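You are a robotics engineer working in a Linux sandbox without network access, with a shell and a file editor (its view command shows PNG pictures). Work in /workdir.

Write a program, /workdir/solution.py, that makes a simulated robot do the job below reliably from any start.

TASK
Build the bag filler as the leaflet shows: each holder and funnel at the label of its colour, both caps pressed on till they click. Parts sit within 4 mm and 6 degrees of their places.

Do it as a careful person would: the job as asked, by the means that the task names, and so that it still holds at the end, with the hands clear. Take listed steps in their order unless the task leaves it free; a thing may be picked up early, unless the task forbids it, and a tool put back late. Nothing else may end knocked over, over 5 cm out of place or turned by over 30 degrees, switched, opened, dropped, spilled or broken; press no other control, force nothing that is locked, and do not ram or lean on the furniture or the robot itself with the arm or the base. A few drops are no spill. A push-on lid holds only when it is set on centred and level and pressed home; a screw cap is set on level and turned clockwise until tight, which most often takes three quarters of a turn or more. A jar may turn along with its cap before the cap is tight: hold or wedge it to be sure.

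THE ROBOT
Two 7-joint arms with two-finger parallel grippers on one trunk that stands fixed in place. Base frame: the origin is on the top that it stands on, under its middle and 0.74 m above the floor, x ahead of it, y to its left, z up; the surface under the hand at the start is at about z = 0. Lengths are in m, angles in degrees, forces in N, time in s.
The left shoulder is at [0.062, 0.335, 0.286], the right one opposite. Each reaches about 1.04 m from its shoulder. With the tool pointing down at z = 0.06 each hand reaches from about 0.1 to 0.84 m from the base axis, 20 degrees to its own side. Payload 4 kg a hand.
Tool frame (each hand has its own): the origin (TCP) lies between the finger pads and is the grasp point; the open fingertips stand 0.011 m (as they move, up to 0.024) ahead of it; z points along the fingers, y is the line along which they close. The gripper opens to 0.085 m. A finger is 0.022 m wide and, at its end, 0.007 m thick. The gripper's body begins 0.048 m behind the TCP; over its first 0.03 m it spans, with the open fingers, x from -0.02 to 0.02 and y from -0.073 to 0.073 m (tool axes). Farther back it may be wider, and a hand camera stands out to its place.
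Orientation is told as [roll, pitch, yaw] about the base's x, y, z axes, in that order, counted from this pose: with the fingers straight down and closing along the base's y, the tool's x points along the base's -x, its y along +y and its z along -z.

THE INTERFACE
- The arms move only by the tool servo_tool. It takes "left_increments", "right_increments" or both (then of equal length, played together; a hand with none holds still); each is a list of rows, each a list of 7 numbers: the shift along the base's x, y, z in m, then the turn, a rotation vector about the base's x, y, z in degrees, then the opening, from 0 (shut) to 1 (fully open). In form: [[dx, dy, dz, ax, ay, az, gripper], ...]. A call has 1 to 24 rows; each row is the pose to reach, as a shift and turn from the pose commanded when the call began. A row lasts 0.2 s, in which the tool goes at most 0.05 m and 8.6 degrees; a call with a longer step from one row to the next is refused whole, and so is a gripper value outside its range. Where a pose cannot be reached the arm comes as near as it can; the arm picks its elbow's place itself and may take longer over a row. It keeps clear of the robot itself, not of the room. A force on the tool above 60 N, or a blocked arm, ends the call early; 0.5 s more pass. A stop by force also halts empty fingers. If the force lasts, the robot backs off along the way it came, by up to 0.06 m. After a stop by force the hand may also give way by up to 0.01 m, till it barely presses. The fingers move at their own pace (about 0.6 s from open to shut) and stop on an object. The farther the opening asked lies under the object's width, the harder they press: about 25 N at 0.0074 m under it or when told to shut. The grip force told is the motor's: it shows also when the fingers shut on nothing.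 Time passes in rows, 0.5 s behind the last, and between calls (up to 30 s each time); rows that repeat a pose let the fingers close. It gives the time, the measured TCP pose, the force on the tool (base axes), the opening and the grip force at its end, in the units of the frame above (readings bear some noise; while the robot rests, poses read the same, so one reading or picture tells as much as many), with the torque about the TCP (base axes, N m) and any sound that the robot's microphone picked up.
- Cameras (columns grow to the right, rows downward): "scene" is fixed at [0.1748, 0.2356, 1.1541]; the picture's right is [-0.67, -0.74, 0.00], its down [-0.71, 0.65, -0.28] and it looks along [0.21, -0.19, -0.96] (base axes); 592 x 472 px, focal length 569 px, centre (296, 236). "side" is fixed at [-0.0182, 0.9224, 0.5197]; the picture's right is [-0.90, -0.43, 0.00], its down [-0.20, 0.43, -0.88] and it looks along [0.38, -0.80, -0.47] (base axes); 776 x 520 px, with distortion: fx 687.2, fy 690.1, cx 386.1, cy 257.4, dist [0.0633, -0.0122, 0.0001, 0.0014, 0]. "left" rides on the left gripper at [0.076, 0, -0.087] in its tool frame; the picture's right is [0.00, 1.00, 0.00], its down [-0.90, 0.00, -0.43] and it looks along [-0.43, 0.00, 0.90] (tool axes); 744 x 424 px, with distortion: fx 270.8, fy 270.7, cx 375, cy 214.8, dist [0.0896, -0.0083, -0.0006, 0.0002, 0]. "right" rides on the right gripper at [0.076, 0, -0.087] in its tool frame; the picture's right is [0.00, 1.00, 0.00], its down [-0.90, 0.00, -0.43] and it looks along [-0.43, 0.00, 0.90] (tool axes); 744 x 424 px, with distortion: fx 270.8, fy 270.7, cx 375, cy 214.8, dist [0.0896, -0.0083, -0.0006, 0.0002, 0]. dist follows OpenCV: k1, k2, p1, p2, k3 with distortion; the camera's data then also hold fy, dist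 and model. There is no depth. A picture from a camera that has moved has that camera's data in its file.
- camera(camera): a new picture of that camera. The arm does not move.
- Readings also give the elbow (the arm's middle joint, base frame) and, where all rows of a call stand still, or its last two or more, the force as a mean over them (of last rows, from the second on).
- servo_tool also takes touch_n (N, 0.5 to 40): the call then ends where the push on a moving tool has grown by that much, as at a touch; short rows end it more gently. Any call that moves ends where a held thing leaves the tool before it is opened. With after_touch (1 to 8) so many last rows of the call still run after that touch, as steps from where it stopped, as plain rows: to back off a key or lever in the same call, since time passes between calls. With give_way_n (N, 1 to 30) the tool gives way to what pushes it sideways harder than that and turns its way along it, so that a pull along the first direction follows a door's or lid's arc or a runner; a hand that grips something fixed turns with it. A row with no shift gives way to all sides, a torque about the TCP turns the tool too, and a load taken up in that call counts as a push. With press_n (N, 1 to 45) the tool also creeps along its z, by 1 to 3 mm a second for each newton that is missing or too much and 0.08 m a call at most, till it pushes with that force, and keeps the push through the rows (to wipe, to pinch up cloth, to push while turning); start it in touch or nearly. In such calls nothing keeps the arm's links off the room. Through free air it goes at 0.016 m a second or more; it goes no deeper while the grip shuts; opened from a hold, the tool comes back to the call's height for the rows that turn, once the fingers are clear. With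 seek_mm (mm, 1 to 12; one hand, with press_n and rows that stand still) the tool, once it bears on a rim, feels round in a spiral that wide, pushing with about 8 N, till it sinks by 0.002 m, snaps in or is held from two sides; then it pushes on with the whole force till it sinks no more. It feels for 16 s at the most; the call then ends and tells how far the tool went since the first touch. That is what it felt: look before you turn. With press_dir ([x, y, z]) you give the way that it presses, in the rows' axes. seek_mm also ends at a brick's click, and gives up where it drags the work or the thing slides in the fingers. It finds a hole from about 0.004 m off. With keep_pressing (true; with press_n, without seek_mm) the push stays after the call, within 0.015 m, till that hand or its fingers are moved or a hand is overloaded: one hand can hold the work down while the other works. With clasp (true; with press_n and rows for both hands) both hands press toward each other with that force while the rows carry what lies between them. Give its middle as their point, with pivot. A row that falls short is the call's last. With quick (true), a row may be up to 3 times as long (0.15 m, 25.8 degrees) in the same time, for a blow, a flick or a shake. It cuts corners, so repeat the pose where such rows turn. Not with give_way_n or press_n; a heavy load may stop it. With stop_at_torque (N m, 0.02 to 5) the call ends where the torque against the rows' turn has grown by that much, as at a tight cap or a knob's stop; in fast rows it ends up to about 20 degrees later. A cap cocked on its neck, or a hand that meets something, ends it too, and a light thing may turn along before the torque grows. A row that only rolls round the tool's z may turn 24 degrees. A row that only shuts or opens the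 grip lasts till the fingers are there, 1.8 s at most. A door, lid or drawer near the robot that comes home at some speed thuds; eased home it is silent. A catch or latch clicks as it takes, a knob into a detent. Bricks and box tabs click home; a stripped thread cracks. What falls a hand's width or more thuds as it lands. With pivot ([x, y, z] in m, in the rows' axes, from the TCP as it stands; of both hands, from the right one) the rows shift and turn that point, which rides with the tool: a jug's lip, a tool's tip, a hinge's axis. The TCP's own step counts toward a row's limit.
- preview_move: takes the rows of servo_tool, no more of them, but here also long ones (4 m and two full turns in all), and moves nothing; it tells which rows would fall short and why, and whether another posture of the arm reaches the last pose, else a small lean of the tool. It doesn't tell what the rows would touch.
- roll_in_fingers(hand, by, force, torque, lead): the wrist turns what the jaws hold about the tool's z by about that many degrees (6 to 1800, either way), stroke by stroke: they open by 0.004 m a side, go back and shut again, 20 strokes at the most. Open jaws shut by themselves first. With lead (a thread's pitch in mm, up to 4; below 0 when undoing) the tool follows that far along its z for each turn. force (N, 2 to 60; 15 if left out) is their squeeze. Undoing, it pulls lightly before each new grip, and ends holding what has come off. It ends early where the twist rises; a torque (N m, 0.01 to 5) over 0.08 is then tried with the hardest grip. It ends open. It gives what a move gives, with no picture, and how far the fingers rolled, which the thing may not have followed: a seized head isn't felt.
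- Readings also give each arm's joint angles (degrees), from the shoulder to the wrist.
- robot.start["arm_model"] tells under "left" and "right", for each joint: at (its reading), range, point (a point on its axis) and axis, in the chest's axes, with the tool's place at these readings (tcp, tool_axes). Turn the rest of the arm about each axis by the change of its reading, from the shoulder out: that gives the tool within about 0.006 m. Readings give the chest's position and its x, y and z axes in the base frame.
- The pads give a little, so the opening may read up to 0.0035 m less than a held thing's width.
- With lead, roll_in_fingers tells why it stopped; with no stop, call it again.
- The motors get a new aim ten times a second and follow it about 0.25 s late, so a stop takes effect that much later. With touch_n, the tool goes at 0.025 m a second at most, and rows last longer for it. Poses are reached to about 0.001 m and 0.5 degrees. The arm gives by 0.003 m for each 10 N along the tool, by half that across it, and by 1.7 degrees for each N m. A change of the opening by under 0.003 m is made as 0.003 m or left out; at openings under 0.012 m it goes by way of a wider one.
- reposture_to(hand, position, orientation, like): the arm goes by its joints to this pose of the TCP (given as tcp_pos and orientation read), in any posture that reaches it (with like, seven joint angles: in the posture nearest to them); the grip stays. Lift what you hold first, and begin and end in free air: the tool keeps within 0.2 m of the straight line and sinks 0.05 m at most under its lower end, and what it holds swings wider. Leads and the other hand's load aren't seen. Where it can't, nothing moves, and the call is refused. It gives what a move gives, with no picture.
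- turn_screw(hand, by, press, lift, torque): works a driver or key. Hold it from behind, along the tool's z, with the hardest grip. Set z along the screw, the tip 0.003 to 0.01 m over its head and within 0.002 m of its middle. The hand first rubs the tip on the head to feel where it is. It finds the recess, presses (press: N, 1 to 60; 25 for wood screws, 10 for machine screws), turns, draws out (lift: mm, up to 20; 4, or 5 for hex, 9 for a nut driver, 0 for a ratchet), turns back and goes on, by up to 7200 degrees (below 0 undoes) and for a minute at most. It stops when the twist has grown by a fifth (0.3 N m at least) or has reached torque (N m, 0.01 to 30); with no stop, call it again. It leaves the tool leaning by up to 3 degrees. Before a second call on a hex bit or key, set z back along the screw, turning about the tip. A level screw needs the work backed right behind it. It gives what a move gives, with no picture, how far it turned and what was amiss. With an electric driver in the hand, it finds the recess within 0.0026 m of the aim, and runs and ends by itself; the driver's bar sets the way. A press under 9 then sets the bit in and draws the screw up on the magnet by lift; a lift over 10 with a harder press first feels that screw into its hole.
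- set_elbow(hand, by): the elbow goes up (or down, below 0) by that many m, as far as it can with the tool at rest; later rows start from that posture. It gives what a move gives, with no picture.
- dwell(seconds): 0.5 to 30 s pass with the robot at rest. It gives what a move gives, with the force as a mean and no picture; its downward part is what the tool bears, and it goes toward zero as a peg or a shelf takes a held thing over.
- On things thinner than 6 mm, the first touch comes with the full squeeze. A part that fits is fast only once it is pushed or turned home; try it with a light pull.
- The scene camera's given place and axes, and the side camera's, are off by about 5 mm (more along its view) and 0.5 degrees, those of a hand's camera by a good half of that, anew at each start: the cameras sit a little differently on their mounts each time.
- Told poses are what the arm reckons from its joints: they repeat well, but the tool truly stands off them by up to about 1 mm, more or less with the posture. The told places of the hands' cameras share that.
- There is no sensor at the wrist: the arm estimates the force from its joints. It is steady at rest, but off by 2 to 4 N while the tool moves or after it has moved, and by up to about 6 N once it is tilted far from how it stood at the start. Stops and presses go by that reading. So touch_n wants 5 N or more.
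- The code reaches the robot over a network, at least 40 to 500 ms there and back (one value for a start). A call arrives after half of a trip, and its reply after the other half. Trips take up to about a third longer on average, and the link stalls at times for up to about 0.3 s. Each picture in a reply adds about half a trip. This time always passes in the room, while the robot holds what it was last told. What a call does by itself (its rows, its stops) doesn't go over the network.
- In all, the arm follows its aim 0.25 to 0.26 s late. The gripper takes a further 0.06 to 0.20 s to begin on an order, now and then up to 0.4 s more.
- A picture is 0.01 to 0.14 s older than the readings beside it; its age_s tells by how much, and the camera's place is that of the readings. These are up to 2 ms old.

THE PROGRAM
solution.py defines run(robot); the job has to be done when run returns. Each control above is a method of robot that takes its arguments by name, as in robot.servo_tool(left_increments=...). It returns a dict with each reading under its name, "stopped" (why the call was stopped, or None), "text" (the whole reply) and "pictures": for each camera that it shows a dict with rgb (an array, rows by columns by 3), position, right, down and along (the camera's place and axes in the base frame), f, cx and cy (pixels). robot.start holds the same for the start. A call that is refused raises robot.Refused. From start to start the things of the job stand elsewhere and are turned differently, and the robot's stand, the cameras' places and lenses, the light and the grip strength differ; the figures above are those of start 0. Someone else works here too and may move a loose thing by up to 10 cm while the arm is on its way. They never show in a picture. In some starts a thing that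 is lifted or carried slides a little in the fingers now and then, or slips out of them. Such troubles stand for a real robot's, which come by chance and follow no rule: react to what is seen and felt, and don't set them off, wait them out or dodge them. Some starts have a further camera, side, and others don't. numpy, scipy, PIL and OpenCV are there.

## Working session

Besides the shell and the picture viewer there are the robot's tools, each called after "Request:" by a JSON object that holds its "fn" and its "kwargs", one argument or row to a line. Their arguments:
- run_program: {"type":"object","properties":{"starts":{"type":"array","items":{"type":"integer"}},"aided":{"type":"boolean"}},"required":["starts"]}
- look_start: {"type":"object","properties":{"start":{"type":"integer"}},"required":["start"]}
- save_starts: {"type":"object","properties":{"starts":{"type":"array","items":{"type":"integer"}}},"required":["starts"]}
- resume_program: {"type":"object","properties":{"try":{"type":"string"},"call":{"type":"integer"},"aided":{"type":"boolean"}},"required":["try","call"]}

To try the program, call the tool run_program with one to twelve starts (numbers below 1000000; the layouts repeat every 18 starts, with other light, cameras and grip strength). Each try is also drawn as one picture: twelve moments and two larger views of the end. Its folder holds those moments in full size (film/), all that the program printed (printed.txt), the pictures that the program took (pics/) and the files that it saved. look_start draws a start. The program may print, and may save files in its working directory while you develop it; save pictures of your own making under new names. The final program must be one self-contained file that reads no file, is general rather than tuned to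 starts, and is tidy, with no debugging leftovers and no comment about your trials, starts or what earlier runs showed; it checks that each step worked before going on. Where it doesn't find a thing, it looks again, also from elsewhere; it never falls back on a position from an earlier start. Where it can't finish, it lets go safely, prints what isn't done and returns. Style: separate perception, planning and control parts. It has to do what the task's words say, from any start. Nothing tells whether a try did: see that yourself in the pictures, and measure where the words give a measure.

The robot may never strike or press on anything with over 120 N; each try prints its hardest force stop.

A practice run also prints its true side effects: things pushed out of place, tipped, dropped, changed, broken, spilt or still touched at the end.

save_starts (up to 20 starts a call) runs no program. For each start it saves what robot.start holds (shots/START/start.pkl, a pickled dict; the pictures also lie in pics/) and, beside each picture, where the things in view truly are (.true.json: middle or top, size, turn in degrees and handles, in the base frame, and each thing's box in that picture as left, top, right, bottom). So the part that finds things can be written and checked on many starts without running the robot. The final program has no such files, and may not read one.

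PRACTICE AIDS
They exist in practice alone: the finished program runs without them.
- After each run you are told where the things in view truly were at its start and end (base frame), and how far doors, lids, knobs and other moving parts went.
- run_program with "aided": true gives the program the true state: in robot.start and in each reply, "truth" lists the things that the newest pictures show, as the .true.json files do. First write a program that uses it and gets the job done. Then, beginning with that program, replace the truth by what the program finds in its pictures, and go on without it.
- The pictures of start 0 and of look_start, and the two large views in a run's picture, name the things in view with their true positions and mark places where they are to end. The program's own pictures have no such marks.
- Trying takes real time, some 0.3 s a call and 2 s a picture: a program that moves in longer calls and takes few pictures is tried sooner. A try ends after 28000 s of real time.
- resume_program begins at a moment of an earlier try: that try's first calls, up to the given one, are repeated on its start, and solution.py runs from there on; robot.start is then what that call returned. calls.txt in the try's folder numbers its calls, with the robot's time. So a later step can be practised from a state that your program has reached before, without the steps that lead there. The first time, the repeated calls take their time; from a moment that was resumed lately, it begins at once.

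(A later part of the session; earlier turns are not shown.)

```bash
cd /workdir; cat src/24_fit.py src/28_find.py
```

```text
# ======================================================================================================
# Perception: fitting shapes to the edges in pictures
# ======================================================================================================

PIXEL_SLIPS = np.array([slip for slip in itertools.product(np.arange(-1.5, 2, 0.5), repeat=2) if np.hypot(*slip) < 1.6])


@dataclass(eq=False)
class Thing:
    """A thing and its pose. It is examined once it was seen from near, and doubted while it needs another look."""
    kind: Kind
    pose: np.ndarray
    colour: str = ""
    examined: bool = False
    doubted: bool = False

    @property
    def shape(self):
        return self.kind.shape

    @property
    def middle(self):
        return carry(self.pose, self.shape.middle)

    def at(self, pose):
        return Thing(self.kind, pose, self.colour)

    def turned(self, about):
        """The thing turned about its middle, by a rotation vector in degrees."""
        centring = shift(*self.shape.middle)
        return self.at(nudged(self.pose @ centring, np.r_[0, 0, 0, np.radians(about)]) @ inverse(centring))

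    def flipped(self):
        return [self.turned(degrees * self.pose[:3, 1]) for degrees in self.kind.flips]

    def hides(self, eye, points):
        inward = inverse(self.pose)
        return self.shape.hides(carry(inward, eye), carry(inward, points))


class Sighting:
    """The edges of one thing that one picture should show."""

    def __init__(self, view, thing, others=(), gap=3.0):
        self.view, self.thing = view, thing
        shape = thing.shape
        chosen, rim = shape.edges_from(carry(inverse(thing.pose), view.eye))
        self.points, self.tangents, self.rim = shape.points[chosen], shape.tangents[chosen], rim
        pixels, normals = self.in_picture()
        cells = np.column_stack([pixels // gap, np.abs(normals[:, 0]) > 0.7, rim]) @ [4, 4096, 2, 1]
        keep = np.unique(cells, return_index=True)[1]
        keep = keep[view.framed(pixels[keep])]
        places = carry(thing.pose, self.points[keep])
        shown = view.past_gripper(places)
        for blocker in (thing, *others):
            shown[shown] = ~blocker.hides(view.eye, places[shown])
        self._keep(keep[shown])

    def _keep(self, which):
        self.points, self.tangents, self.rim = self.points[which], self.tangents[which], self.rim[which]

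    def __len__(self):
        return len(self.points)

    def in_picture(self):
        """Where the edge points show, and the directions across the edges there."""
        pixels, ahead = self.view.project(carry(self.thing.pose, [self.points, self.points + 0.0002 * self.tangents]))
        return pixels, unit(ahead - pixels)[:, ::-1] * [1, -1]

    def crossings(self, reach):
        """Along a line across each edge: where the picture has edges (pixels), their clearness and their contrast."""
        pixels, normals = self.in_picture()
        offsets = np.arange(-reach - 2, reach + 2.1, 0.5)
        lines = pixels[:, None] + offsets[:, None] * normals[:, None]
        beside = normals[:, None, ::-1] * [1, -1]
        colours = sample(self.view.colours, np.stack([lines - 1.2 * beside, lines, lines + 1.2 * beside])).mean(0)
        slopes = np.linalg.norm(colours[:, 3:] - colours[:, :-3], axis=2)
        before, here, after = slopes[:, :-2], slopes[:, 1:-1], slopes[:, 2:]
        offsets = offsets[1:-4] + 0.75 + 0.25 * (after - before) / np.maximum(2 * here - before - after, 1e-6)
        contrast = np.where((here > before) & (here >= after), here / (colours.mean(2)[:, 2:-3] + 30), 0)
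        return np.clip(offsets, -reach - 1, reach + 1), contrast ** 2 / (contrast ** 2 + 0.07 ** 2), contrast

    def match(self, reach):
        """How far across each edge the picture's own edge lies, in pixels, and how clear it is, from 0 to 1."""
        offsets, clearness, contrast = self.crossings(reach)
        best = np.arange(len(self)), (clearness * contrast ** 0.3 / (1 + 2 * (offsets / reach) ** 2)).argmax(1)
        return offsets[best], clearness[best]

    def equations(self, reach):
        """Misses in pixels, their weights, and how a shift of each edge point in the room would change them."""
        misses, clearness = self.match(reach)
        places, normals = carry(self.thing.pose, self.points), self.in_picture()[1]
        moved = self.view.project(places + 0.0001 * np.vstack([np.zeros(3), np.eye(3)])[:, None])
        slopes = ((moved[1:] - moved[0]) * normals).sum(2).T / 0.0001
        weights = clearness * np.where(self.rim, 1, 0.4) / (1 + (misses / (0.3 * reach)) ** 2) ** 2
        return misses, weights, slopes, places

    def agreement(self):
        """For each edge point, how well the picture bears it out, from 0 to 1. As a whole it may be a little off."""
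        offsets, clearness, _ = self.crossings(2.5)
        best = np.arange(len(self))[:, None], np.argsort(-clearness, axis=1)[:, :2]
        misses = offsets[best] - (PIXEL_SLIPS @ self.in_picture()[1].T)[..., None]
        fits = (clearness[best] * np.exp(-0.5 * (misses / 0.65) ** 2)).max(2)
        return fits[np.argmax(fits.sum(1))]


def stiffness(spreads, axes=np.eye(3)):
    """How firmly a pose is believed, from its spreads along (m) and about (degrees) the axes."""
    both = np.kron(np.eye(2), axes)
    return both @ np.diag(np.r_[spreads[:3], np.radians(spreads[3:])] ** -2.0) @ both.T


LOOSE = stiffness((0.02, 0.02, 0.004, 8, 8, 20))
FLAT = stiffness((0.02, 0.02, 0.0003, 0.1, 0.1, 20))
ROUGHLY_FLAT = stiffness((0.02, 0.02, 0.004, 0.5, 0.5, 3))
MOUNT_BELIEF = stiffness((0.003, 0.003, 0.005, 0.3, 0.3, 0.3))
VIEW_BELIEF = stiffness((0.0004, 0.0004, 0.0004, 0.05, 0.05, 0.05))
WIDE = (9, 7, 5, 4, 3, 2, 2)


def moments(slopes, places, pivot):
    """From the effects of shifting points, the effects of shifting them all and of turning them about a pivot."""
    return np.hstack([slopes, np.cross(places - pivot, slopes)])


def fit(thing, views, belief=LOOSE, others=(), reaches=(6, 4, 3, 2, 2), expected=None):
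    """Moves the thing till its edges lie on those in the views; belief ties it to the expected pose."""
    expected = thing.pose if expected is None else expected
    for reach in reaches:
        offset = step_between(nudged(expected, np.zeros(6)), thing.pose)
        offset[:3] = thing.middle - carry(expected, thing.shape.middle)
        matrix, vector = belief.copy(), -belief @ offset
        if not thing.kind.period:
            matrix[3:, 3:] += 1e7 * np.outer(thing.pose[:3, 2], thing.pose[:3, 2])
        for sighting in sightings(thing, views, others):
            misses, weights, slopes, places = sighting.equations(reach)
            rows = moments(slopes, places, thing.middle)
            weighted = rows.T * weights * min(1, 60 / len(sighting)) ** 0.5
            matrix, vector = matrix + weighted @ rows, vector + weighted @ misses
        centring = shift(*thing.shape.middle)
        thing.pose = nudged(thing.pose @ centring, np.linalg.solve(matrix, vector)) @ inverse(centring)
    return thing


def sightings(thing, views, others=()):
    others = [other for other in others if other is not thing and other.kind not in BOARDS]
    return [sighting for sighting in (Sighting(view, thing, others) for view in views) if len(sighting) >= 8]


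# ======================================================================================================
# Perception: finding things
# ======================================================================================================

TABLE_XS, TABLE_YS = np.arange(-0.06, 0.74, 0.004), np.arange(-0.72, 0.96, 0.004)
ANY_HEIGHTS, SIGHT = np.arange(0.015, 0.2, 0.014), 0.5
LIKELY, SURE = 0.42, 0.6


def nearest_views(views, point, count, size=0.03):
    """The views that show the place best: near ones, the newest first among equals, from differing sides."""
    probes = point + size * np.array([X, -X, Y, -Y, 0 * Z])
    rays = np.array([view.eye - point for view in views])
    merits = np.array([view.lookup(view.open_pixels, probes)[1].mean() for view in views]) ** 2
    distances = np.linalg.norm(rays, axis=1)
    merits *= (distances < SIGHT + size) / np.maximum(distances, 0.15) ** 2 * np.linspace(0.95, 1, len(views))
    chosen = []
    while len(chosen) < count and merits.max() > 1:
        best = np.argmax(merits)
        chosen.append(views[best])
        merits *= 1 - np.exp((unit(rays) @ unit(rays[best]) - 1) / 0.03) * 0.8
        merits[best] = 0
    return chosen


def peaks(scores, spacing, least):
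    """Indices of the local maxima, the highest first."""
    tops = np.argwhere((scores == ndimage.maximum_filter(scores, spacing)) & (scores > least))
    return [tuple(index) for index in tops[np.argsort(-scores[tuple(tops.T)])]]


def edge_evidence(thing, views, others=()):
    """How much of the thing's edges the views bear out, and how much they should show."""
    earned = possible = 0.0
    for sighting in sightings(thing, views, others):
        weights = np.where(sighting.rim, 1, 0.4) * min(1, 200 / len(sighting)) ** 0.5
        earned, possible = earned + weights @ sighting.agreement(), possible + weights.sum()
    return earned, possible


def material_share(thing, views, others=()):
    """How much of the thing shows its material, from 0 to 1."""
    core, shares = carry(thing.pose, thing.shape.core), []
    for view in views:
        values, shown = view.material_at(thing.colour, core)
        for other in others:
            shown &= other is thing or other.kind in BOARDS or ~other.hides(view.eye, core)
        shares += list(values[shown])
    return np.sum(shares) / (len(shares) + 1)


def support(thing, views, others=()):
    """How well the views bear the thing out, from 0 to 1, by its edges and its material."""
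    earned, possible = edge_evidence(thing, views, others)
    return earned / (possible + 3) * (ramp(material_share(thing, views, others), 0, 0.3) if thing.colour else 1)


def likeliest(things, views, others=(), upright_first=False):
    """Of several poses for one thing, the one that explains the most edges and misses the fewest."""
    def merit(thing):
        earned, possible = edge_evidence(thing, views, others)
        return earned * (1 + upright_first * np.interp(thing.pose[2, 2], (-1, 0, 1), (-0.12, 0, 0.04))) - 0.35 * possible
    return max(things, key=merit)


def flat_guesses(kind, height, views):
    """Poses at which the outline of a flat thing's top, at that height, lies on edges; the best first."""
    ground = ground_grid(TABLE_XS, TABLE_YS, height)
    evidence, counts = np.zeros((DIRECTIONS, *ground.shape[:2]), np.float32), np.full(ground.shape[:2], 0.3, np.float32)
    for view in views:
        pixels = view.project(ground)
        shown = (sample(view.open_pixels, pixels) > 0) & (np.linalg.norm(ground - view.eye, axis=2) < SIGHT)
        along_x, along_y = (slope[shown] for slope in np.gradient(pixels, axis=(0, 1)))
        for index, angle in enumerate(np.pi * np.arange(DIRECTIONS) / DIRECTIONS):
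            normals = (np.cos(angle) * along_y - np.sin(angle) * along_x)[:, ::-1] * [1, -1]
            evidence[index][shown] += layer_values(view, direction_of(normals), pixels[shown])
        counts += shown
    border = int(np.linalg.norm(kind.shape.high[:2]) / 0.004) + 2
    evidence = np.pad((evidence / counts).astype(np.uint16), ((0, 0), (border, border), (border, border)))
    top = kind.shape.bodies[0].rings[-1, 0]
    rim = np.flatnonzero((np.abs(kind.shape.points[:, 2] - top) < 1e-4) & (kind.shape.printed | kind.shape.creased))
    rim, yaws = rim[::len(rim) // 120 + 1], np.arange(0, kind.period, 1.5)
    scores = np.zeros((len(yaws), *counts.shape), np.uint16)
    for score, yaw in zip(scores, yaws):
        cells = np.round(carry(turn(Z, yaw), kind.shape.points[rim]) / 0.004).astype(int) + border
        for (row, column, _), index in zip(cells, direction_of(carry(turn(Z, yaw + 90), kind.shape.tangents[rim]))):
            score += evidence[index, row:row + len(TABLE_XS), column:column + len(TABLE_YS)]
    best = scores.max(0)
    return [shift(TABLE_XS[row], TABLE_YS[column], height - top) @ turn(Z, yaws[scores[:, row, column].argmax()])
            for row, column in peaks(best, 9, 0.6 * best.max())[:3]]


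def layer_values(view, layers, pixels):
    """For each pixel place, the value in its own layer of the view."""
    rows, columns = view.rgb.shape[:2]
    stacked = np.stack([pixels[..., 0], np.clip(pixels[..., 1], 0, rows - 1) + layers * rows], -1)
    return sample(view.layers.reshape(-1, columns), stacked)


def unexplained_pixels(view, known):
    """A mask of the pixels that show neither the gripper nor a known thing that stands up from the table."""
    mask = view.open_pixels.copy()
    for thing in known:
        pixels = view.project(carry(thing.pose, thing.shape.points[::3]))
        pixels = pixels[view.framed(pixels, -150)]
        if thing.kind not in (*BOARDS, BASE, DECK) and len(pixels) > 2:
            cv2.fillConvexPoly(mask, cv2.convexHull(pixels.astype(np.int32)), 0)
    return cv2.erode(mask, np.ones((3, 3)))


def material_places(kind, material, heights, views, known, room):
    """Places where the views agree on the material and no known thing accounts for it; the best first."""
    found, masks = [], [unexplained_pixels(view, known) for view in views]
    for height in heights:
        ground = ground_grid(TABLE_XS, TABLE_YS, height)
        sums, counts = np.zeros(ground.shape[:2]), np.full(ground.shape[:2], 0.5)
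        for view, mask in zip(views, masks):
            pixels = view.project(ground)
            shown = (sample(mask, pixels) > 0) & (np.linalg.norm(ground - view.eye, axis=2) < SIGHT)
            sums += sample(view.layers[DIRECTIONS + MATERIALS.index(material)], pixels) / 255 * shown
            counts += shown
        shares = ramp(sums / counts, 0.2, 1) * room.has_table_at(ground)
        spread = np.clip(kind.shape.high[0] / 0.007, 1.5, 3)
        scores = ndimage.gaussian_filter(shares, spread) - 0.8 * ndimage.gaussian_filter(shares, 4 * spread)
        found += [(scores[index], ground[index]) for index in peaks(scores, 7, 0.04)]
    places = []
    for _, place in sorted(found, key=itemgetter(0), reverse=True):
        if all(np.linalg.norm((place - other) * [1, 1, 0.25]) > 0.018 for other in places):
            places.append(place)
    return places


def accounts_for(thing, place):
    local = carry(inverse(thing.pose), place)
    return thing.kind not in BOARDS and (np.abs(local - thing.shape.middle) < np.ptp(thing.shape.corners, axis=0) / 2 + 0.004).all()


def scan(thing, views, shifts):
    """The best of the shifts for a thing whose turn is about right, and its score."""
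    scores, weight = np.zeros(len(shifts)), 0.3
    core = carry(thing.pose, thing.shape.core[::2])
    for view in views:
        sighting = Sighting(view, thing, gap=5.0)
        if len(sighting) < 5:
            continue
        pixels, normals = sighting.in_picture()
        places, layers = carry(thing.pose, sighting.points), direction_of(normals)
        weights = np.where(sighting.rim, 1, 0.4)
        weights /= weights.sum()
        if thing.colour:
            places = np.vstack([places, core])
            layers = np.r_[layers, [DIRECTIONS + MATERIALS.index(thing.colour)] * len(core)]
            weights = np.r_[weights, [0.4 / len(core)] * len(core)]
        moved = view.project(places + 0.001 * np.vstack([np.zeros(3), np.eye(3)])[:, None]).astype(np.float32)
        pixels = moved[0] + np.tensordot(shifts.astype(np.float32) * 1000, moved[1:] - moved[0], 1)
        scores, weight = scores + layer_values(view, layers, pixels) @ weights / 255, weight + 1
    return scores.max() / weight, shift(*shifts[scores.argmax()]) @ thing.pose


def square_of_shifts(first, second, reach, step):
    steps = np.arange(-reach, reach + step / 2, step)
    return (steps[:, None, None] * first + steps[:, None] * second).reshape(-1, 3)


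def floor_heights(place, known):
    """The heights at which something near the place may stand: the table's, a board's, or either."""
    beyond = min([np.max(np.abs(carry(inverse(board.pose), place)[:2]) - board.shape.high[:2])
                  for board in known if board.kind in BOARDS], default=0.0)
    return [height for height, possible in ((0.0, beyond > -0.02), (BOARD_TOP, beyond < 0.03)) if possible]


def resting_guesses(kind, place, heights):
    """The poses in which a thing of the kind may rest with its middle or, lying long, either end over the place."""
    for tip in kind.tips:
        standing = abs(tip[2, 2]) > 0.9
        yaws = np.arange(0, kind.period or 1, 12) if standing else np.arange(0, 360, 15)
        offsets = (0,) if standing or kind.may_lean else (-0.02, 0.02)
        for yaw, offset, height in itertools.product(yaws, offsets, heights):
            yield shift(place[0], place[1], height) @ turn(Z, yaw) @ shift(*offset * tip[:2, 2]) @ kind.shape.resting(tip)


def tumbled_guesses(kind, place):
    """Poses of a thing of the kind, turned in every way, with its middle or, if it is long, either end at the place."""
    for tilt, spin in itertools.product(range(0, 91 if kind.flips else 181, 18), range(0, kind.period or 1, 22)):
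        yaws = np.linspace(0, 360, int(20 * np.sin(np.radians(tilt))) + 1, endpoint=False)
        for yaw, offset in itertools.product(yaws, (0,) if kind.may_lean else (-0.018, 0.018)):
            yield shift(*place) @ turn(Z, yaw) @ turn(Y, tilt) @ turn(Z, spin) @ shift(*offset * Z - kind.shape.middle)


def cube_of_shifts(reach, step):
    return np.array(list(itertools.product(np.arange(-reach, reach + step / 2, step), repeat=3)))


def leaned(thing, views):
    """The thing, tipped step by step for as long as it then fits the views better."""
    shifts = cube_of_shifts(0.002, 0.002)
    score, pose = scan(thing, views, shifts)
    for degrees in (9, 9, 5):
        tipped = [thing.at(pose).turned(degrees * axis) for axis in np.vstack([np.eye(3), -np.eye(3)])]
        score, pose = max([(score, pose)] + [scan(other, views, shifts) for other in tipped], key=itemgetter(0))
    return thing.at(pose)


def promising(things, views, shifts, count):
    """The best few of many guesses for one thing, each shifted to where it fits best, and each pointing its own way."""
    rough, chosen = sorted((scan(thing, views, shifts) for thing in things), key=itemgetter(0), reverse=True), []
    for score, pose in rough:
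        if len(chosen) < count and score > max(0.75 * rough[0][0], 0.3) and all(
                angle_between(pose[:3, 2], other.pose[:3, 2]) > 25 for other in chosen):
            chosen.append(things[0].at(pose))
    return chosen


def resting_near(kind, colour, place, views, known, reach=0.024):
    """Poses in which the views may show a thing of that kind near the place, on the table or a board."""
    guesses = [Thing(kind, pose, colour) for pose in resting_guesses(kind, place, floor_heights(place, known))]
    things = promising(guesses, views[:4], square_of_shifts(X, Y, reach, 0.003), 6)
    things += [leaned(thing, views[:4]) for thing in things if kind.may_lean and thing.pose[2, 2] > -0.5]
    return [fit(thing, views, others=known) for thing in things]


def tumbled_near(kind, colour, place, views, known):
    """Poses in which the views may show a thing of that kind near the place, whatever holds it up."""
    guesses = [Thing(kind, pose, colour) for pose in tumbled_guesses(kind, place)]
    things = [leaned(thing, views[:4]) for thing in promising(guesses, views[:4], cube_of_shifts(0.0175, 0.0035), 8)]
    return [fit(way, views, others=known, reaches=WIDE) for thing in things for way in (thing, *thing.flipped())]


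def find_loose(kind, colour, count, views, known, room, anyhow=False):
    """Up to that many things of a kind that are not among the known ones; if asked, also ones that have tumbled."""
    found = []
    searches = [(resting_near, kind.seen_at, 4 * count + 3), (tumbled_near, ANY_HEIGHTS, 3)]
    for poses_near, heights, tries in searches[:1 + anyhow]:
        for place in material_places(kind, colour, heights, views, known, room):
            sure = [thing for score, thing in found if score > SURE]
            if len(sure) >= count or not tries:
                break
            if not any(accounts_for(thing, place) for thing in known + sure):
                tries, near = tries - 1, nearest_views(views, place, 6)
                things = near and poses_near(kind, colour, place, near, known + sure)
                thing = things and likeliest(things, near, known + sure, upright_first=True)
                if thing and not any(accounts_for(other, thing.middle) for other in known + sure):
                    found.append((support(thing, near, known + sure), thing))
    things = []
    for score, thing in sorted(found, key=itemgetter(0), reverse=True):
        if score > LIKELY and not any(accounts_for(other, thing.middle) for other in things):
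            things.append(thing)
    return things[:count]


def find_leaflet(views, room):
    """The leaflet, which leans against the back wall."""
    leaning = turn(Z, -90) @ LEAFLET.shape.resting(LEAFLET.tips[0])
    shifts, things = square_of_shifts(X, Y, 0.015, 0.003), []
    for y in np.arange(-0.2, 0.45, 0.025):
        thing = Thing(LEAFLET, shift(room.back - 0.1, y) @ leaning)
        things.append(thing.at(scan(thing, views, shifts)[1]))
    return fit(likeliest(things, views), views, FLAT)


def label_colours(base, views):
    """The colours of the base's labels, in the order of its stations, and how clearly they show, from 0 to 1."""
    patch = square_of_shifts(3 * X, Y, 0.008, 0.002)
    points = carry(base.pose, [label.middle + label.rings[0, 0] * Z + patch for label in LABELS])
    shares = {}
    for colour in COLOURS:
        values, shown = np.array([view.material_at(colour, points) for view in views]).swapaxes(0, 1)
        shares[colour] = (values * shown).sum((0, 2)) / (shown.sum((0, 2)) + 1)
    return max(((np.mean([shares[colour][station] for station, colour in enumerate(order)]), order)
                for order in itertools.permutations(COLOURS)), key=itemgetter(0))


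def find_base(views):
    """The base, told from other outlines by its labels; None if it doesn't show."""
    guesses = [Thing(BASE, pose @ turn(Z, yaw)) for pose in flat_guesses(BASE, 0.026, views) for yaw in (0, 180)]
    clearness = [label_colours(guess, views)[0] for guess in guesses]
    return fit(guesses[np.argmax(clearness)], views, FLAT, reaches=WIDE) if max(clearness) > 0.3 else None


def find_deck(views, known):
    """The deck, on its risers or wherever else it lies flat; None if it doesn't show."""
    found = []
    for height in (0.026, 0.018, 0.01, 0.036):
        for pose in flat_guesses(DECK, height, views):
            deck = fit(Thing(DECK, pose), views, others=known, reaches=WIDE)
            found.append((support(deck, nearest_views(views, deck.middle, 6, 0.1), known), deck))
            if found[-1][0] > SURE:
                return deck
    score, deck = max(found, key=itemgetter(0))
    return deck if score > LIKELY else None


def calibrate(base, views, mounts, reaches=(0.015, 0.003)):
    """Moves the base and the cameras' mounts till all views, each a little off by itself, agree on the base."""
    spans = {id(block): slice(6 * index, 6 * index + 6) for index, block in enumerate([base, *mounts, *views])}
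    belief = block_diag(FLAT, *[MOUNT_BELIEF] * len(mounts), *[VIEW_BELIEF] * len(views))
    for reach in reaches:
        level = shift(*base.pose[:2, 3]) @ turn(Z, heading(base.pose[:, 0]))
        offsets = [step_between(level, base.pose)] + [step_between(np.eye(4), mount) for mount in mounts]
        matrix, vector = belief.copy(), -belief @ np.r_[np.concatenate(offsets), np.zeros(6 * len(views))]
        for view in views:
            if len(Sighting(view, base)) < 150:
                continue
            seen = fit(base.at(scan(base, [view], square_of_shifts(X, Y, reach, 0.0015))[1]), [view], ROUGHLY_FLAT)
            if support(seen, [view]) < 0.5:
                continue
            sighting = Sighting(view, seen)
            misses, weights, slopes, places = sighting.equations(2)
            misses += (slopes * (places - carry(base.pose, sighting.points))).sum(1)
            rows = np.zeros((len(misses), len(vector)))
            rows[:, spans[id(base)]] = moments(slopes, places, base.pose[:3, 3])
            rows[:, spans[id(view)]] = rows[:, spans[id(view.mount)]] = \
                -moments(slopes, places, view.eye) @ np.kron(np.eye(2), view.told[:3, :3])
            matrix, vector = matrix + (rows.T * weights) @ rows, vector + (rows.T * weights) @ misses
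        steps = np.linalg.solve(matrix, vector)
        base.pose = nudged(base.pose, steps[spans[id(base)]])
        for mount in mounts:
            mount[:] = nudged(mount, steps[spans[id(mount)]])
```

```bash
cd /workdir; cat src/30_room.py src/32_scene.py src/60_hand.py
```

```text
@dataclass
class Room:
    """The table between its back wall and its side wall, the shelf over it and the robot's own post."""
    back: float
    side: float

    @cached_property
    def post(self):
        return [box((-0.11, 0.075), (-0.055, 0.055), (0, 0.135)),
                Solid(shift(-0.085, 0, 0.44) @ turn(Y, -12.4), (0.03, 0.03, 0.33), 0.03)]

    @property
    def solids(self):
        far = (-1, 1.5)
        return [box(far, far, (-0.1, 0)), box((self.back - 0.372, 1), far, (0.657, 0.69)),
                box((self.back - 0.008, 1), far, (0, 1)), box(far, (-1, self.side + 0.008), (0, 1)), *self.post]

    @staticmethod
    def unseen(height):
        """The space in which things of that height may stand."""
        return [box((0.05, 0.75), (-0.7, 0.95), (0, BOARD_TOP + height))]

    @property
    def unseen_leaflet(self):
        """The space in which the leaflet may lean."""
        return [Solid(shift(self.back - 0.11, 0.12, 0.133) @ turn(Y, 36) @ shift(0.05), (0.055, 0.38, 0.165))]

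    def has_table_at(self, points):
        x, y = points[..., 0], points[..., 1]
        free = (x > 0.0) & (x < self.back - 0.012) & (y > self.side + 0.012) & (y < self.side + 1.49)
        return free & (np.hypot(x - 0.06, np.abs(y) - 0.33) > 0.05) & ((x > 0.08) | (np.abs(y) > 0.06))


def read_room(views):
    """The room as the views show it; a wall that doesn't show is taken to be as near as it can be."""
    return Room(find_wall(views, X, (0.56, 0.9)) or 0.62, -(find_wall(views, -Y, (0.42, 0.95)) or 0.49))


# ======================================================================================================
# Perception: the state of the job
# ======================================================================================================

RESTING = stiffness((0.01, 0.01, 0.0002, 0.3, 0.3, 10))
STANDING = stiffness((0.005, 0.005, 0.0002, 0.1, 0.1, 2))
SET_DOWN = stiffness((0.003, 0.003, 0.001, 2, 2, 3))
DOUBTFUL = 0.27
SEATED_METRES, SEATED_DEGREES = 0.003, 4.0


@dataclass(eq=False)
class Slot:
    """A place in the filler: its pose on the base, how far its part goes in, and the slot whose part takes it.
    A part that has to be pressed home is let go that much short of its place."""
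    name: str
    kind: Kind
    colour: str
    pose: np.ndarray
    depth: float
    host: "Slot" = None
    short: float = 0.0

    def takes(self, thing):
        return (thing.kind, thing.colour) == (self.kind, self.colour)


def leaflet_steps(colours):
    """The slots, step by step as the leaflet fills them, for labels of these colours."""
    stations = [(x / 1000, colour) for x, colour in zip(STATIONS, colours)]
    ends = [(x / 1000, name) for x, name in zip(ENDS, ("first", "second"))]
    holders = [Slot(f"{colour} holder", HOLDER, colour, shift(x, 0, 0.018), 0.008) for x, colour in stations]
    uprights = [Slot(f"{name} upright", UPRIGHT, "brown", shift(x, 0, 0.006), 0.02) for x, name in ends]
    deck = Slot("deck", DECK, "", shift(z=0.124), 0.022)
    caps = [Slot(f"{name} cap", CAP, "black", shift(x, 0, 0.134), 0.007, deck, 0.005) for x, name in ends]
    funnels = [Slot(f"{colour} funnel", FUNNEL, colour, shift(x, 0, 0.09), 0.044, deck) for x, colour in stations]
    stoppers = [Slot(f"stopper of the {funnel.name}", STOPPER, "white", funnel.pose @ shift(z=0.031), 0.016, funnel)
                for funnel in funnels]
    return [holders, uprights, [deck], caps, funnels, stoppers]


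def spins(kind):
    """The turns about its own axis that leave a thing looking the same."""
    return np.array([turn(Z, degrees) for degrees in range(0, 360, kind.period or 15)])


def misfit(thing, pose):
    """How far the thing is from a pose, in m and in degrees, whatever its spin."""
    local = inverse(pose) @ thing.pose
    period = thing.kind.period
    spin = abs((heading(local[:, 0]) + period / 2) % period - period / 2) if period else 0
    return np.linalg.norm(thing.middle - carry(pose, thing.shape.middle)), max(angle_between(local[:3, 2], Z), spin)


def rested(thing):
    """The thing set level, and down on the table or a board, where it nearly is so."""
    lean = angle_between(thing.pose[:3, 2], Z)
    if lean < 4:
        thing.pose = thing.turned(lean * unit(np.cross(thing.pose[:3, 2], Z))).pose
    lowest = carry(thing.pose, thing.shape.corners)[:, 2].min()
    drop = min(lowest, lowest - BOARD_TOP, key=abs)
    if abs(drop) < 0.003:
        thing.pose = shift(z=-drop) @ thing.pose
    return thing


def followed(thing, views, belief, others, reach=0.006):
    """The thing as the views show it near its pose, and how well they bear it out."""
    seen = thing.at(scan(thing, views, square_of_shifts(X, Y, reach, 0.001))[1])
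    plain = fit(thing.at(thing.pose), views, belief, others, (4, 3, 2, 2))
    seen = likeliest([plain, fit(seen, views, belief, others, (4, 3, 2, 2), thing.pose)], views, others)
    return support(seen, views, others), seen


def seen_in_hand(thing, view, downs):
    """The held thing as the view shows it: as it was gripped, else slid along one of the downs, else turned too."""
    axes, pads = view.tool[:3, :3], shift(*view.tool[:3, 3])
    across = axes[:, 1]

    def slid(direction, distance):
        along = unit(direction - across * (direction @ across))
        belief = stiffness((0.00007, 0.001, 0.002, 0.2, 0.2, 0.2), np.column_stack([np.cross(across, along), across, along]))
        return fit(thing.at(shift(*distance * along) @ thing.pose), [view], belief, reaches=(3, 2, 2))

    shifts = square_of_shifts(axes[:, 0], axes[:, 2], 0.018, 0.001)
    turned = sorted((scan(thing.at(pads @ turn(across, pitch) @ inverse(pads) @ thing.pose), [view], shifts)
                     for pitch in range(-40, 41, 4)), key=itemgetter(0))[-3:]
    rivals = {0.0: [slid(np.cross(across, thing.middle - view.eye), 0)],
              0.05: [slid(down, distance) for down in downs for distance in np.arange(0.003, 0.02, 0.002)],
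              0.22: [fit(thing.at(pose), [view], stiffness((0.005, 0.001, 0.003, 0.4, 4, 0.4), axes)) for _, pose in turned]}
    best = {doubt: likeliest(guesses, [view]) for doubt, guesses in rivals.items()}
    return best[max(best, key=lambda doubt: max(support(best[doubt], [view]) - doubt, DOUBTFUL))]


class Scene:
    """Where everything is, as far as the pictures have shown it."""

    def __init__(self, room, base, views):
        self.room, self.base = room, base
        self.steps = leaflet_steps(label_colours(base, views)[1])
        self.slots = [slot for step in self.steps for slot in step]
        self.loose, self.seated, self.fixtures = [], {}, []
        self.find_fixtures(views)

    @property
    def things(self):
        return [self.base, *self.fixtures, *self.loose, *self.seated.values()]

    def others(self, thing):
        return [other for other in self.things if other is not thing]

    def part_in(self, slot):
        return Thing(slot.kind, self.base.pose @ slot.pose, slot.colour)

    def move_base(self, pose):
        for part in self.seated.values():
            part.pose = pose @ inverse(self.base.pose) @ part.pose
        self.base.pose = pose

    def open_slots(self):
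        """The empty slots of the first step that has any."""
        return next(filter(None, ([slot for slot in step if slot not in self.seated] for step in self.steps)), [])

    def missing(self):
        """How many parts of each kind and colour are neither in their slots nor known elsewhere."""
        wanted = Counter((slot.kind, slot.colour) for slot in self.slots if slot not in self.seated)
        return wanted - Counter((thing.kind, thing.colour) for thing in self.loose)

    def is_gone(self, thing, views):
        """Whether the views show the thing's place well, and not the thing."""
        views, others = nearest_views(views, thing.middle, 4) if views else [], self.others(thing)
        if edge_evidence(thing, views, others)[1] < 25 or support(thing, views, others) > DOUBTFUL:
            return False
        return followed(thing, views, RESTING, others, 0.003)[0] < LIKELY

    def shows(self, thing, view, belief):
        """The thing as the view shows it near its pose; None if it isn't there, or seems another way round."""
        others = self.others(thing)
        score, seen = followed(thing, [view], belief, others)
        rivals = [fit(rival, [view], belief, others) for rival in seen.flipped() if thing.kind is HOLDER and not thing.examined]
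        return seen if score > LIKELY and likeliest([seen, *rivals], [view], others) is seen else None

    def still_has(self, thing, view, reach):
        """Whether the view shows the loose thing that near its pose. It then takes the new pose."""
        seen = self.shows(thing, view, RESTING)
        if seen is None or misfit(seen, thing.pose)[0] > reach:
            return False
        thing.pose = seen.pose
        return True

    def goal(self, slot):
        """The slot's part where it is to be let go."""
        return Thing(slot.kind, shift(z=slot.short) @ self.base.pose @ slot.pose, slot.colour)

    def locate(self, slot, view, held):
        """The slot's goal, going by the view of what takes its part; None if that doesn't show."""
        host = self.seated.get(slot.host, self.base)
        score, seen = followed(host, [view], STANDING, [*self.others(host), held])
        if score < LIKELY:
            return None
        if host is self.base:
            self.move_base(seen.pose)
            return self.goal(slot)
        host.pose = seen.pose
        return self.goal(slot).at(shift(z=slot.short) @ levelled(host.pose @ inverse(slot.host.pose) @ slot.pose))

    def is_in(self, thing, slot):
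        metres, degrees = misfit(thing, self.part_in(slot).pose)
        return slot.takes(thing) and metres < SEATED_METRES + slot.short and degrees < SEATED_DEGREES * (2 if slot.short else 1)

    def sits_in(self, thing, slot, view):
        """Whether the view shows the thing, which was just set there, in the slot."""
        seen = self.shows(thing, view, SET_DOWN)
        thing.pose = (seen or thing).pose
        return seen is not None and self.is_in(thing, slot)

    def seat(self, thing, slot):
        self.loose.remove(thing)
        self.seated[slot] = self.part_in(slot)

    def find_fixtures(self, views):
        boards = [fit(Thing(kind, pose), views, FLAT, [self.base])
                  for kind in BOARDS for pose in flat_guesses(kind, BOARD_TOP, views)[:1]]
        self.fixtures = [*boards, find_leaflet(views, self.room)]

    def refit(self, views):
        """Sets the poses right after the cameras' mounts have been."""
        for thing in self.loose:
            rested(fit(thing, nearest_views(views, thing.middle, 6), others=self.things))
        for thing in self.fixtures:
            fit(thing, views, FLAT, [self.base])

    def revise(self, views, anyhow=True):
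        """Forgets the parts that the views show to be gone, and looks in them for all that are missing."""
        if self.base.doubted or self.is_gone(self.base, views):
            base = find_base(views)
            self.base.doubted = base is None
            self.move_base((base or self.base).pose)
        self.loose = [thing for thing in self.loose if not self.is_gone(thing, views)]
        self.seated = {slot: part for slot, part in self.seated.items() if not self.is_gone(part, views)}
        missing = self.missing()
        for kind, colour in sorted(missing, key=lambda part: (DECK, UPRIGHT, FUNNEL, HOLDER, CAP, STOPPER).index(part[0])):
            found = [find_deck(views, self.things)] if kind is DECK else \
                find_loose(kind, colour, missing[kind, colour], views, self.things, self.room, anyhow)
            self.loose += [rested(thing) for thing in found if thing]

    def identify(self, thing, views):
        """Works out anew, from close views, how a loose thing rests. It is forgotten if they don't show it."""
        others, seen = self.others(thing), thing
        if views:
            guesses = [fit(thing.at(thing.pose), views, others=others, reaches=WIDE)]
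            if thing.colour:
                guesses += resting_near(thing.kind, thing.colour, thing.middle, views, others, 0.012)
                if max(support(guess, views, others) for guess in guesses) < SURE:
                    guesses += tumbled_near(thing.kind, thing.colour, thing.middle, views, others)
            seen = likeliest(guesses, views, others)
            seen = likeliest([seen] + [fit(rival, views, others=others) for rival in seen.flipped()], views, others)
        thing.pose, thing.examined, thing.doubted = rested(seen).pose, True, False
        if support(seen, views, others) < LIKELY:
            self.loose.remove(thing)
        return thing in self.loose


# ======================================================================================================
# Control: one hand
# ======================================================================================================

class Setback(Exception):
    """A step did not work out; the job looks again, at the place if one is given, and goes on from what it sees."""

    def __init__(self, reason, place=None):
        super().__init__(reason)
        self.place = place


@dataclass
class Load:
    """What a hand holds, how it holds it now, and the stance in which it took it."""
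    thing: Thing
    grip: Grip
    origin: Stance


class Link:
    """The robot, and its newest readings."""

    def __init__(self, robot):
        self.robot, self.readings = robot, robot.start

    def call(self, control, **arguments):
        self.readings = getattr(self.robot, control)(**arguments)
        return self.readings


class Hand:
    """One arm with its gripper. The aim is the pose that the robot was last told, from which it counts its rows."""

    ROW_METRES, ROW_DEGREES, MOST_ROWS = 0.036, 6.5, 23
    GIVE = np.array([0.00015, 0.00015, 0.0003])

    def __init__(self, link, name):
        self.link, self.name, self.arm = link, name, Kinematics(name)
        self.aim, self.asked_opening = self.pose, FULL_OPENING
        self.load, self.snapped = None, False

    def read(self, what):
        return self.link.readings[f"{self.name}_{what}"]

    @property
    def pose(self):
        pose = shift(*self.read("tcp_pos"))
        pose[:3, :3] = Rotation.from_euler("xyz", self.read("orientation"), degrees=True).as_matrix()
        return pose @ TOOL_DOWN

    @property
    def posture(self):
        return np.array(self.read("joint angles"))

    @property
    def opening(self):
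        return self.read("grip_width")

    def is_at(self, goal, metres=0.004, degrees=2.0):
        return are_near(self.pose, goal, metres, degrees)

    def _call(self, control, goal, **arguments):
        """Makes a call that ends at the goal unless it is stopped; gives the reason of a stop, or ''."""
        reply = self.link.call(control, **arguments)
        stopped = reply["stopped"] or ""
        reached = not stopped and self.is_at(goal, 0.002, 1.0)
        self.aim = nudged(goal, 0.2 * step_between(goal, self.pose)) if reached else self.pose
        self.snapped |= any(sound in str(reply.get("heard")) for sound in ("snap", "click"))
        if self.load and self.opening < self.load.grip.width - 0.0055:
            name, self.load = self.load.thing.kind.name, None
            raise Setback(f"the {name} has slipped out of the {self.name} hand", self.pose[:3, 3])
        return stopped

    def servo(self, poses, **options):
        """Takes the tool through the poses, one row each."""
        grip = float(np.clip(self.asked_opening / FULL_OPENING, 0, 1))
        steps = [step_between(self.aim, pose) for pose in poses]
        rows = [[*step[:3].tolist(), *np.degrees(step[3:]).tolist(), grip] for step in steps]
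        return self._call("servo_tool", poses[-1], **{f"{self.name}_increments": rows}, **options)

    def glide(self, poses, **options):
        """Takes the tool through any number of poses, and brings it to rest."""
        for first in range(0, len(poses), self.MOST_ROWS):
            piece = list(poses[first:first + self.MOST_ROWS])
            stopped = self.servo(piece + piece[-1:], **options)
            if stopped:
                return stopped
        return ""

    def feel(self, goal, row, newtons):
        """Takes the tool straight towards the goal till it meets that much force; whether it did."""
        return bool(self.glide(pose_line(self.aim, goal, row, 2.0), touch_n=newtons))

    def move(self, goal):
        """Takes the tool straight to the goal, through free air."""
        for _ in range(3):
            start = self.aim
            self._mind(self.glide(pose_line(start, goal, 0.02, 4.0)), start)
            if self.is_at(goal, 0.002, 1.0):
                return
        raise Setback(f"the {self.name} hand doesn't get where it should")

    def _mind(self, stopped, came_from):
        """Backs off from whatever has stopped the arm in free air."""
        if stopped and "left the tool" not in stopped:
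            place = self.pose[:3, 3]
            self.glide(pose_line(self.aim, came_from, 0.01, 2.0)[:3])
            raise Setback(f"the {self.name} arm has met something", place)

    def press(self, newtons, **options):
        """Pushes down with that force, then eases off where the tool has got to."""
        self.servo([self.aim] * 10, press_n=newtons, press_dir=[0, 0, -1], **options)
        pose = self.pose
        self.aim = pose @ shift(*-self.GIVE * (self.read("force") @ pose[:3, :3]))
        self.glide(pose_line(self.aim, pose, 0.003, 2.0))

    def set_opening(self, opening):
        self.asked_opening = opening
        self.servo([self.aim] * 2)

    def reposture(self, posture):
        """Takes the arm to the posture by its joints; whether the robot would."""
        start, goal = self.aim, self.arm.tool(posture)
        angles = Rotation.from_matrix((goal @ TOOL_DOWN)[:3, :3]).as_euler("xyz", degrees=True)
        try:
            self._mind(self._call("reposture_to", goal, hand=self.name, position=goal[:3, 3].tolist(),
                                  orientation=angles.tolist(), like=posture.tolist()), start)
        except self.link.robot.Refused:
            return False
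        return True

    def _rows_along(self, route):
        """The tool poses of a route, thinned out to what the arm covers in one row each."""
        poses = [pose for a, b in itertools.pairwise([self.aim, *self.arm.chain(route)[0]])
                 for pose in pose_line(a, b, self.ROW_METRES / 2, self.ROW_DEGREES / 2)]
        rows = [self.aim]
        for pose, following in itertools.pairwise(poses):
            if not are_near(rows[-1], following, self.ROW_METRES, self.ROW_DEGREES):
                rows.append(pose)
        return rows[1:] + poses[-1:]

    def _run(self, space, route, arrived):
        """Runs a route, putting the elbow back on it where it has drifted, till it ends or the arm falls short."""
        done = 0
        while done < len(route):
            count = space.safe_drift(self.posture, route[done:])
            if count:
                done += count
                rows = [self.aim, *self._rows_along(route[done - count:done])]
                stopped = self.glide(rows[1:])
                self._mind(stopped, rows[max(np.argmin([apart(row, self.pose)[0] for row in rows]) - 2, 0)])
                if stopped:
                    return
            else:
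                ahead = range(min(done + 10, len(route)), done, -1)
                done = next((end for end in ahead if space.passable(self.posture, route[end - 1])), done + 1)
            drifted = not arrived() if done == len(route) else np.abs(self.posture - route[done - 1]).max() > 6
            if (drifted or not count) and not self.reposture(route[done - 1]):
                return

    def travel(self, space, goal, onward=()):
        """Goes to a pose (or a posture) through free air, ending so that the onward poses can be reached."""
        def arrived():
            if np.ndim(goal) == 1:
                return np.abs(self.arm.links(self.posture)[1] - self.arm.links(goal)[1]).max() < 0.04
            return self.is_at(goal) and space.lead_on(self.posture, onward, space.LEAST_LINK_GAP)[0]

        for attempt in range(4):
            if arrived():
                return True
            route = space.route(self.posture, goal, onward, seed=attempt)
            if route is not None:
                self._run(space, route, arrived)
            elif attempt:
                return False
        return arrived()
```

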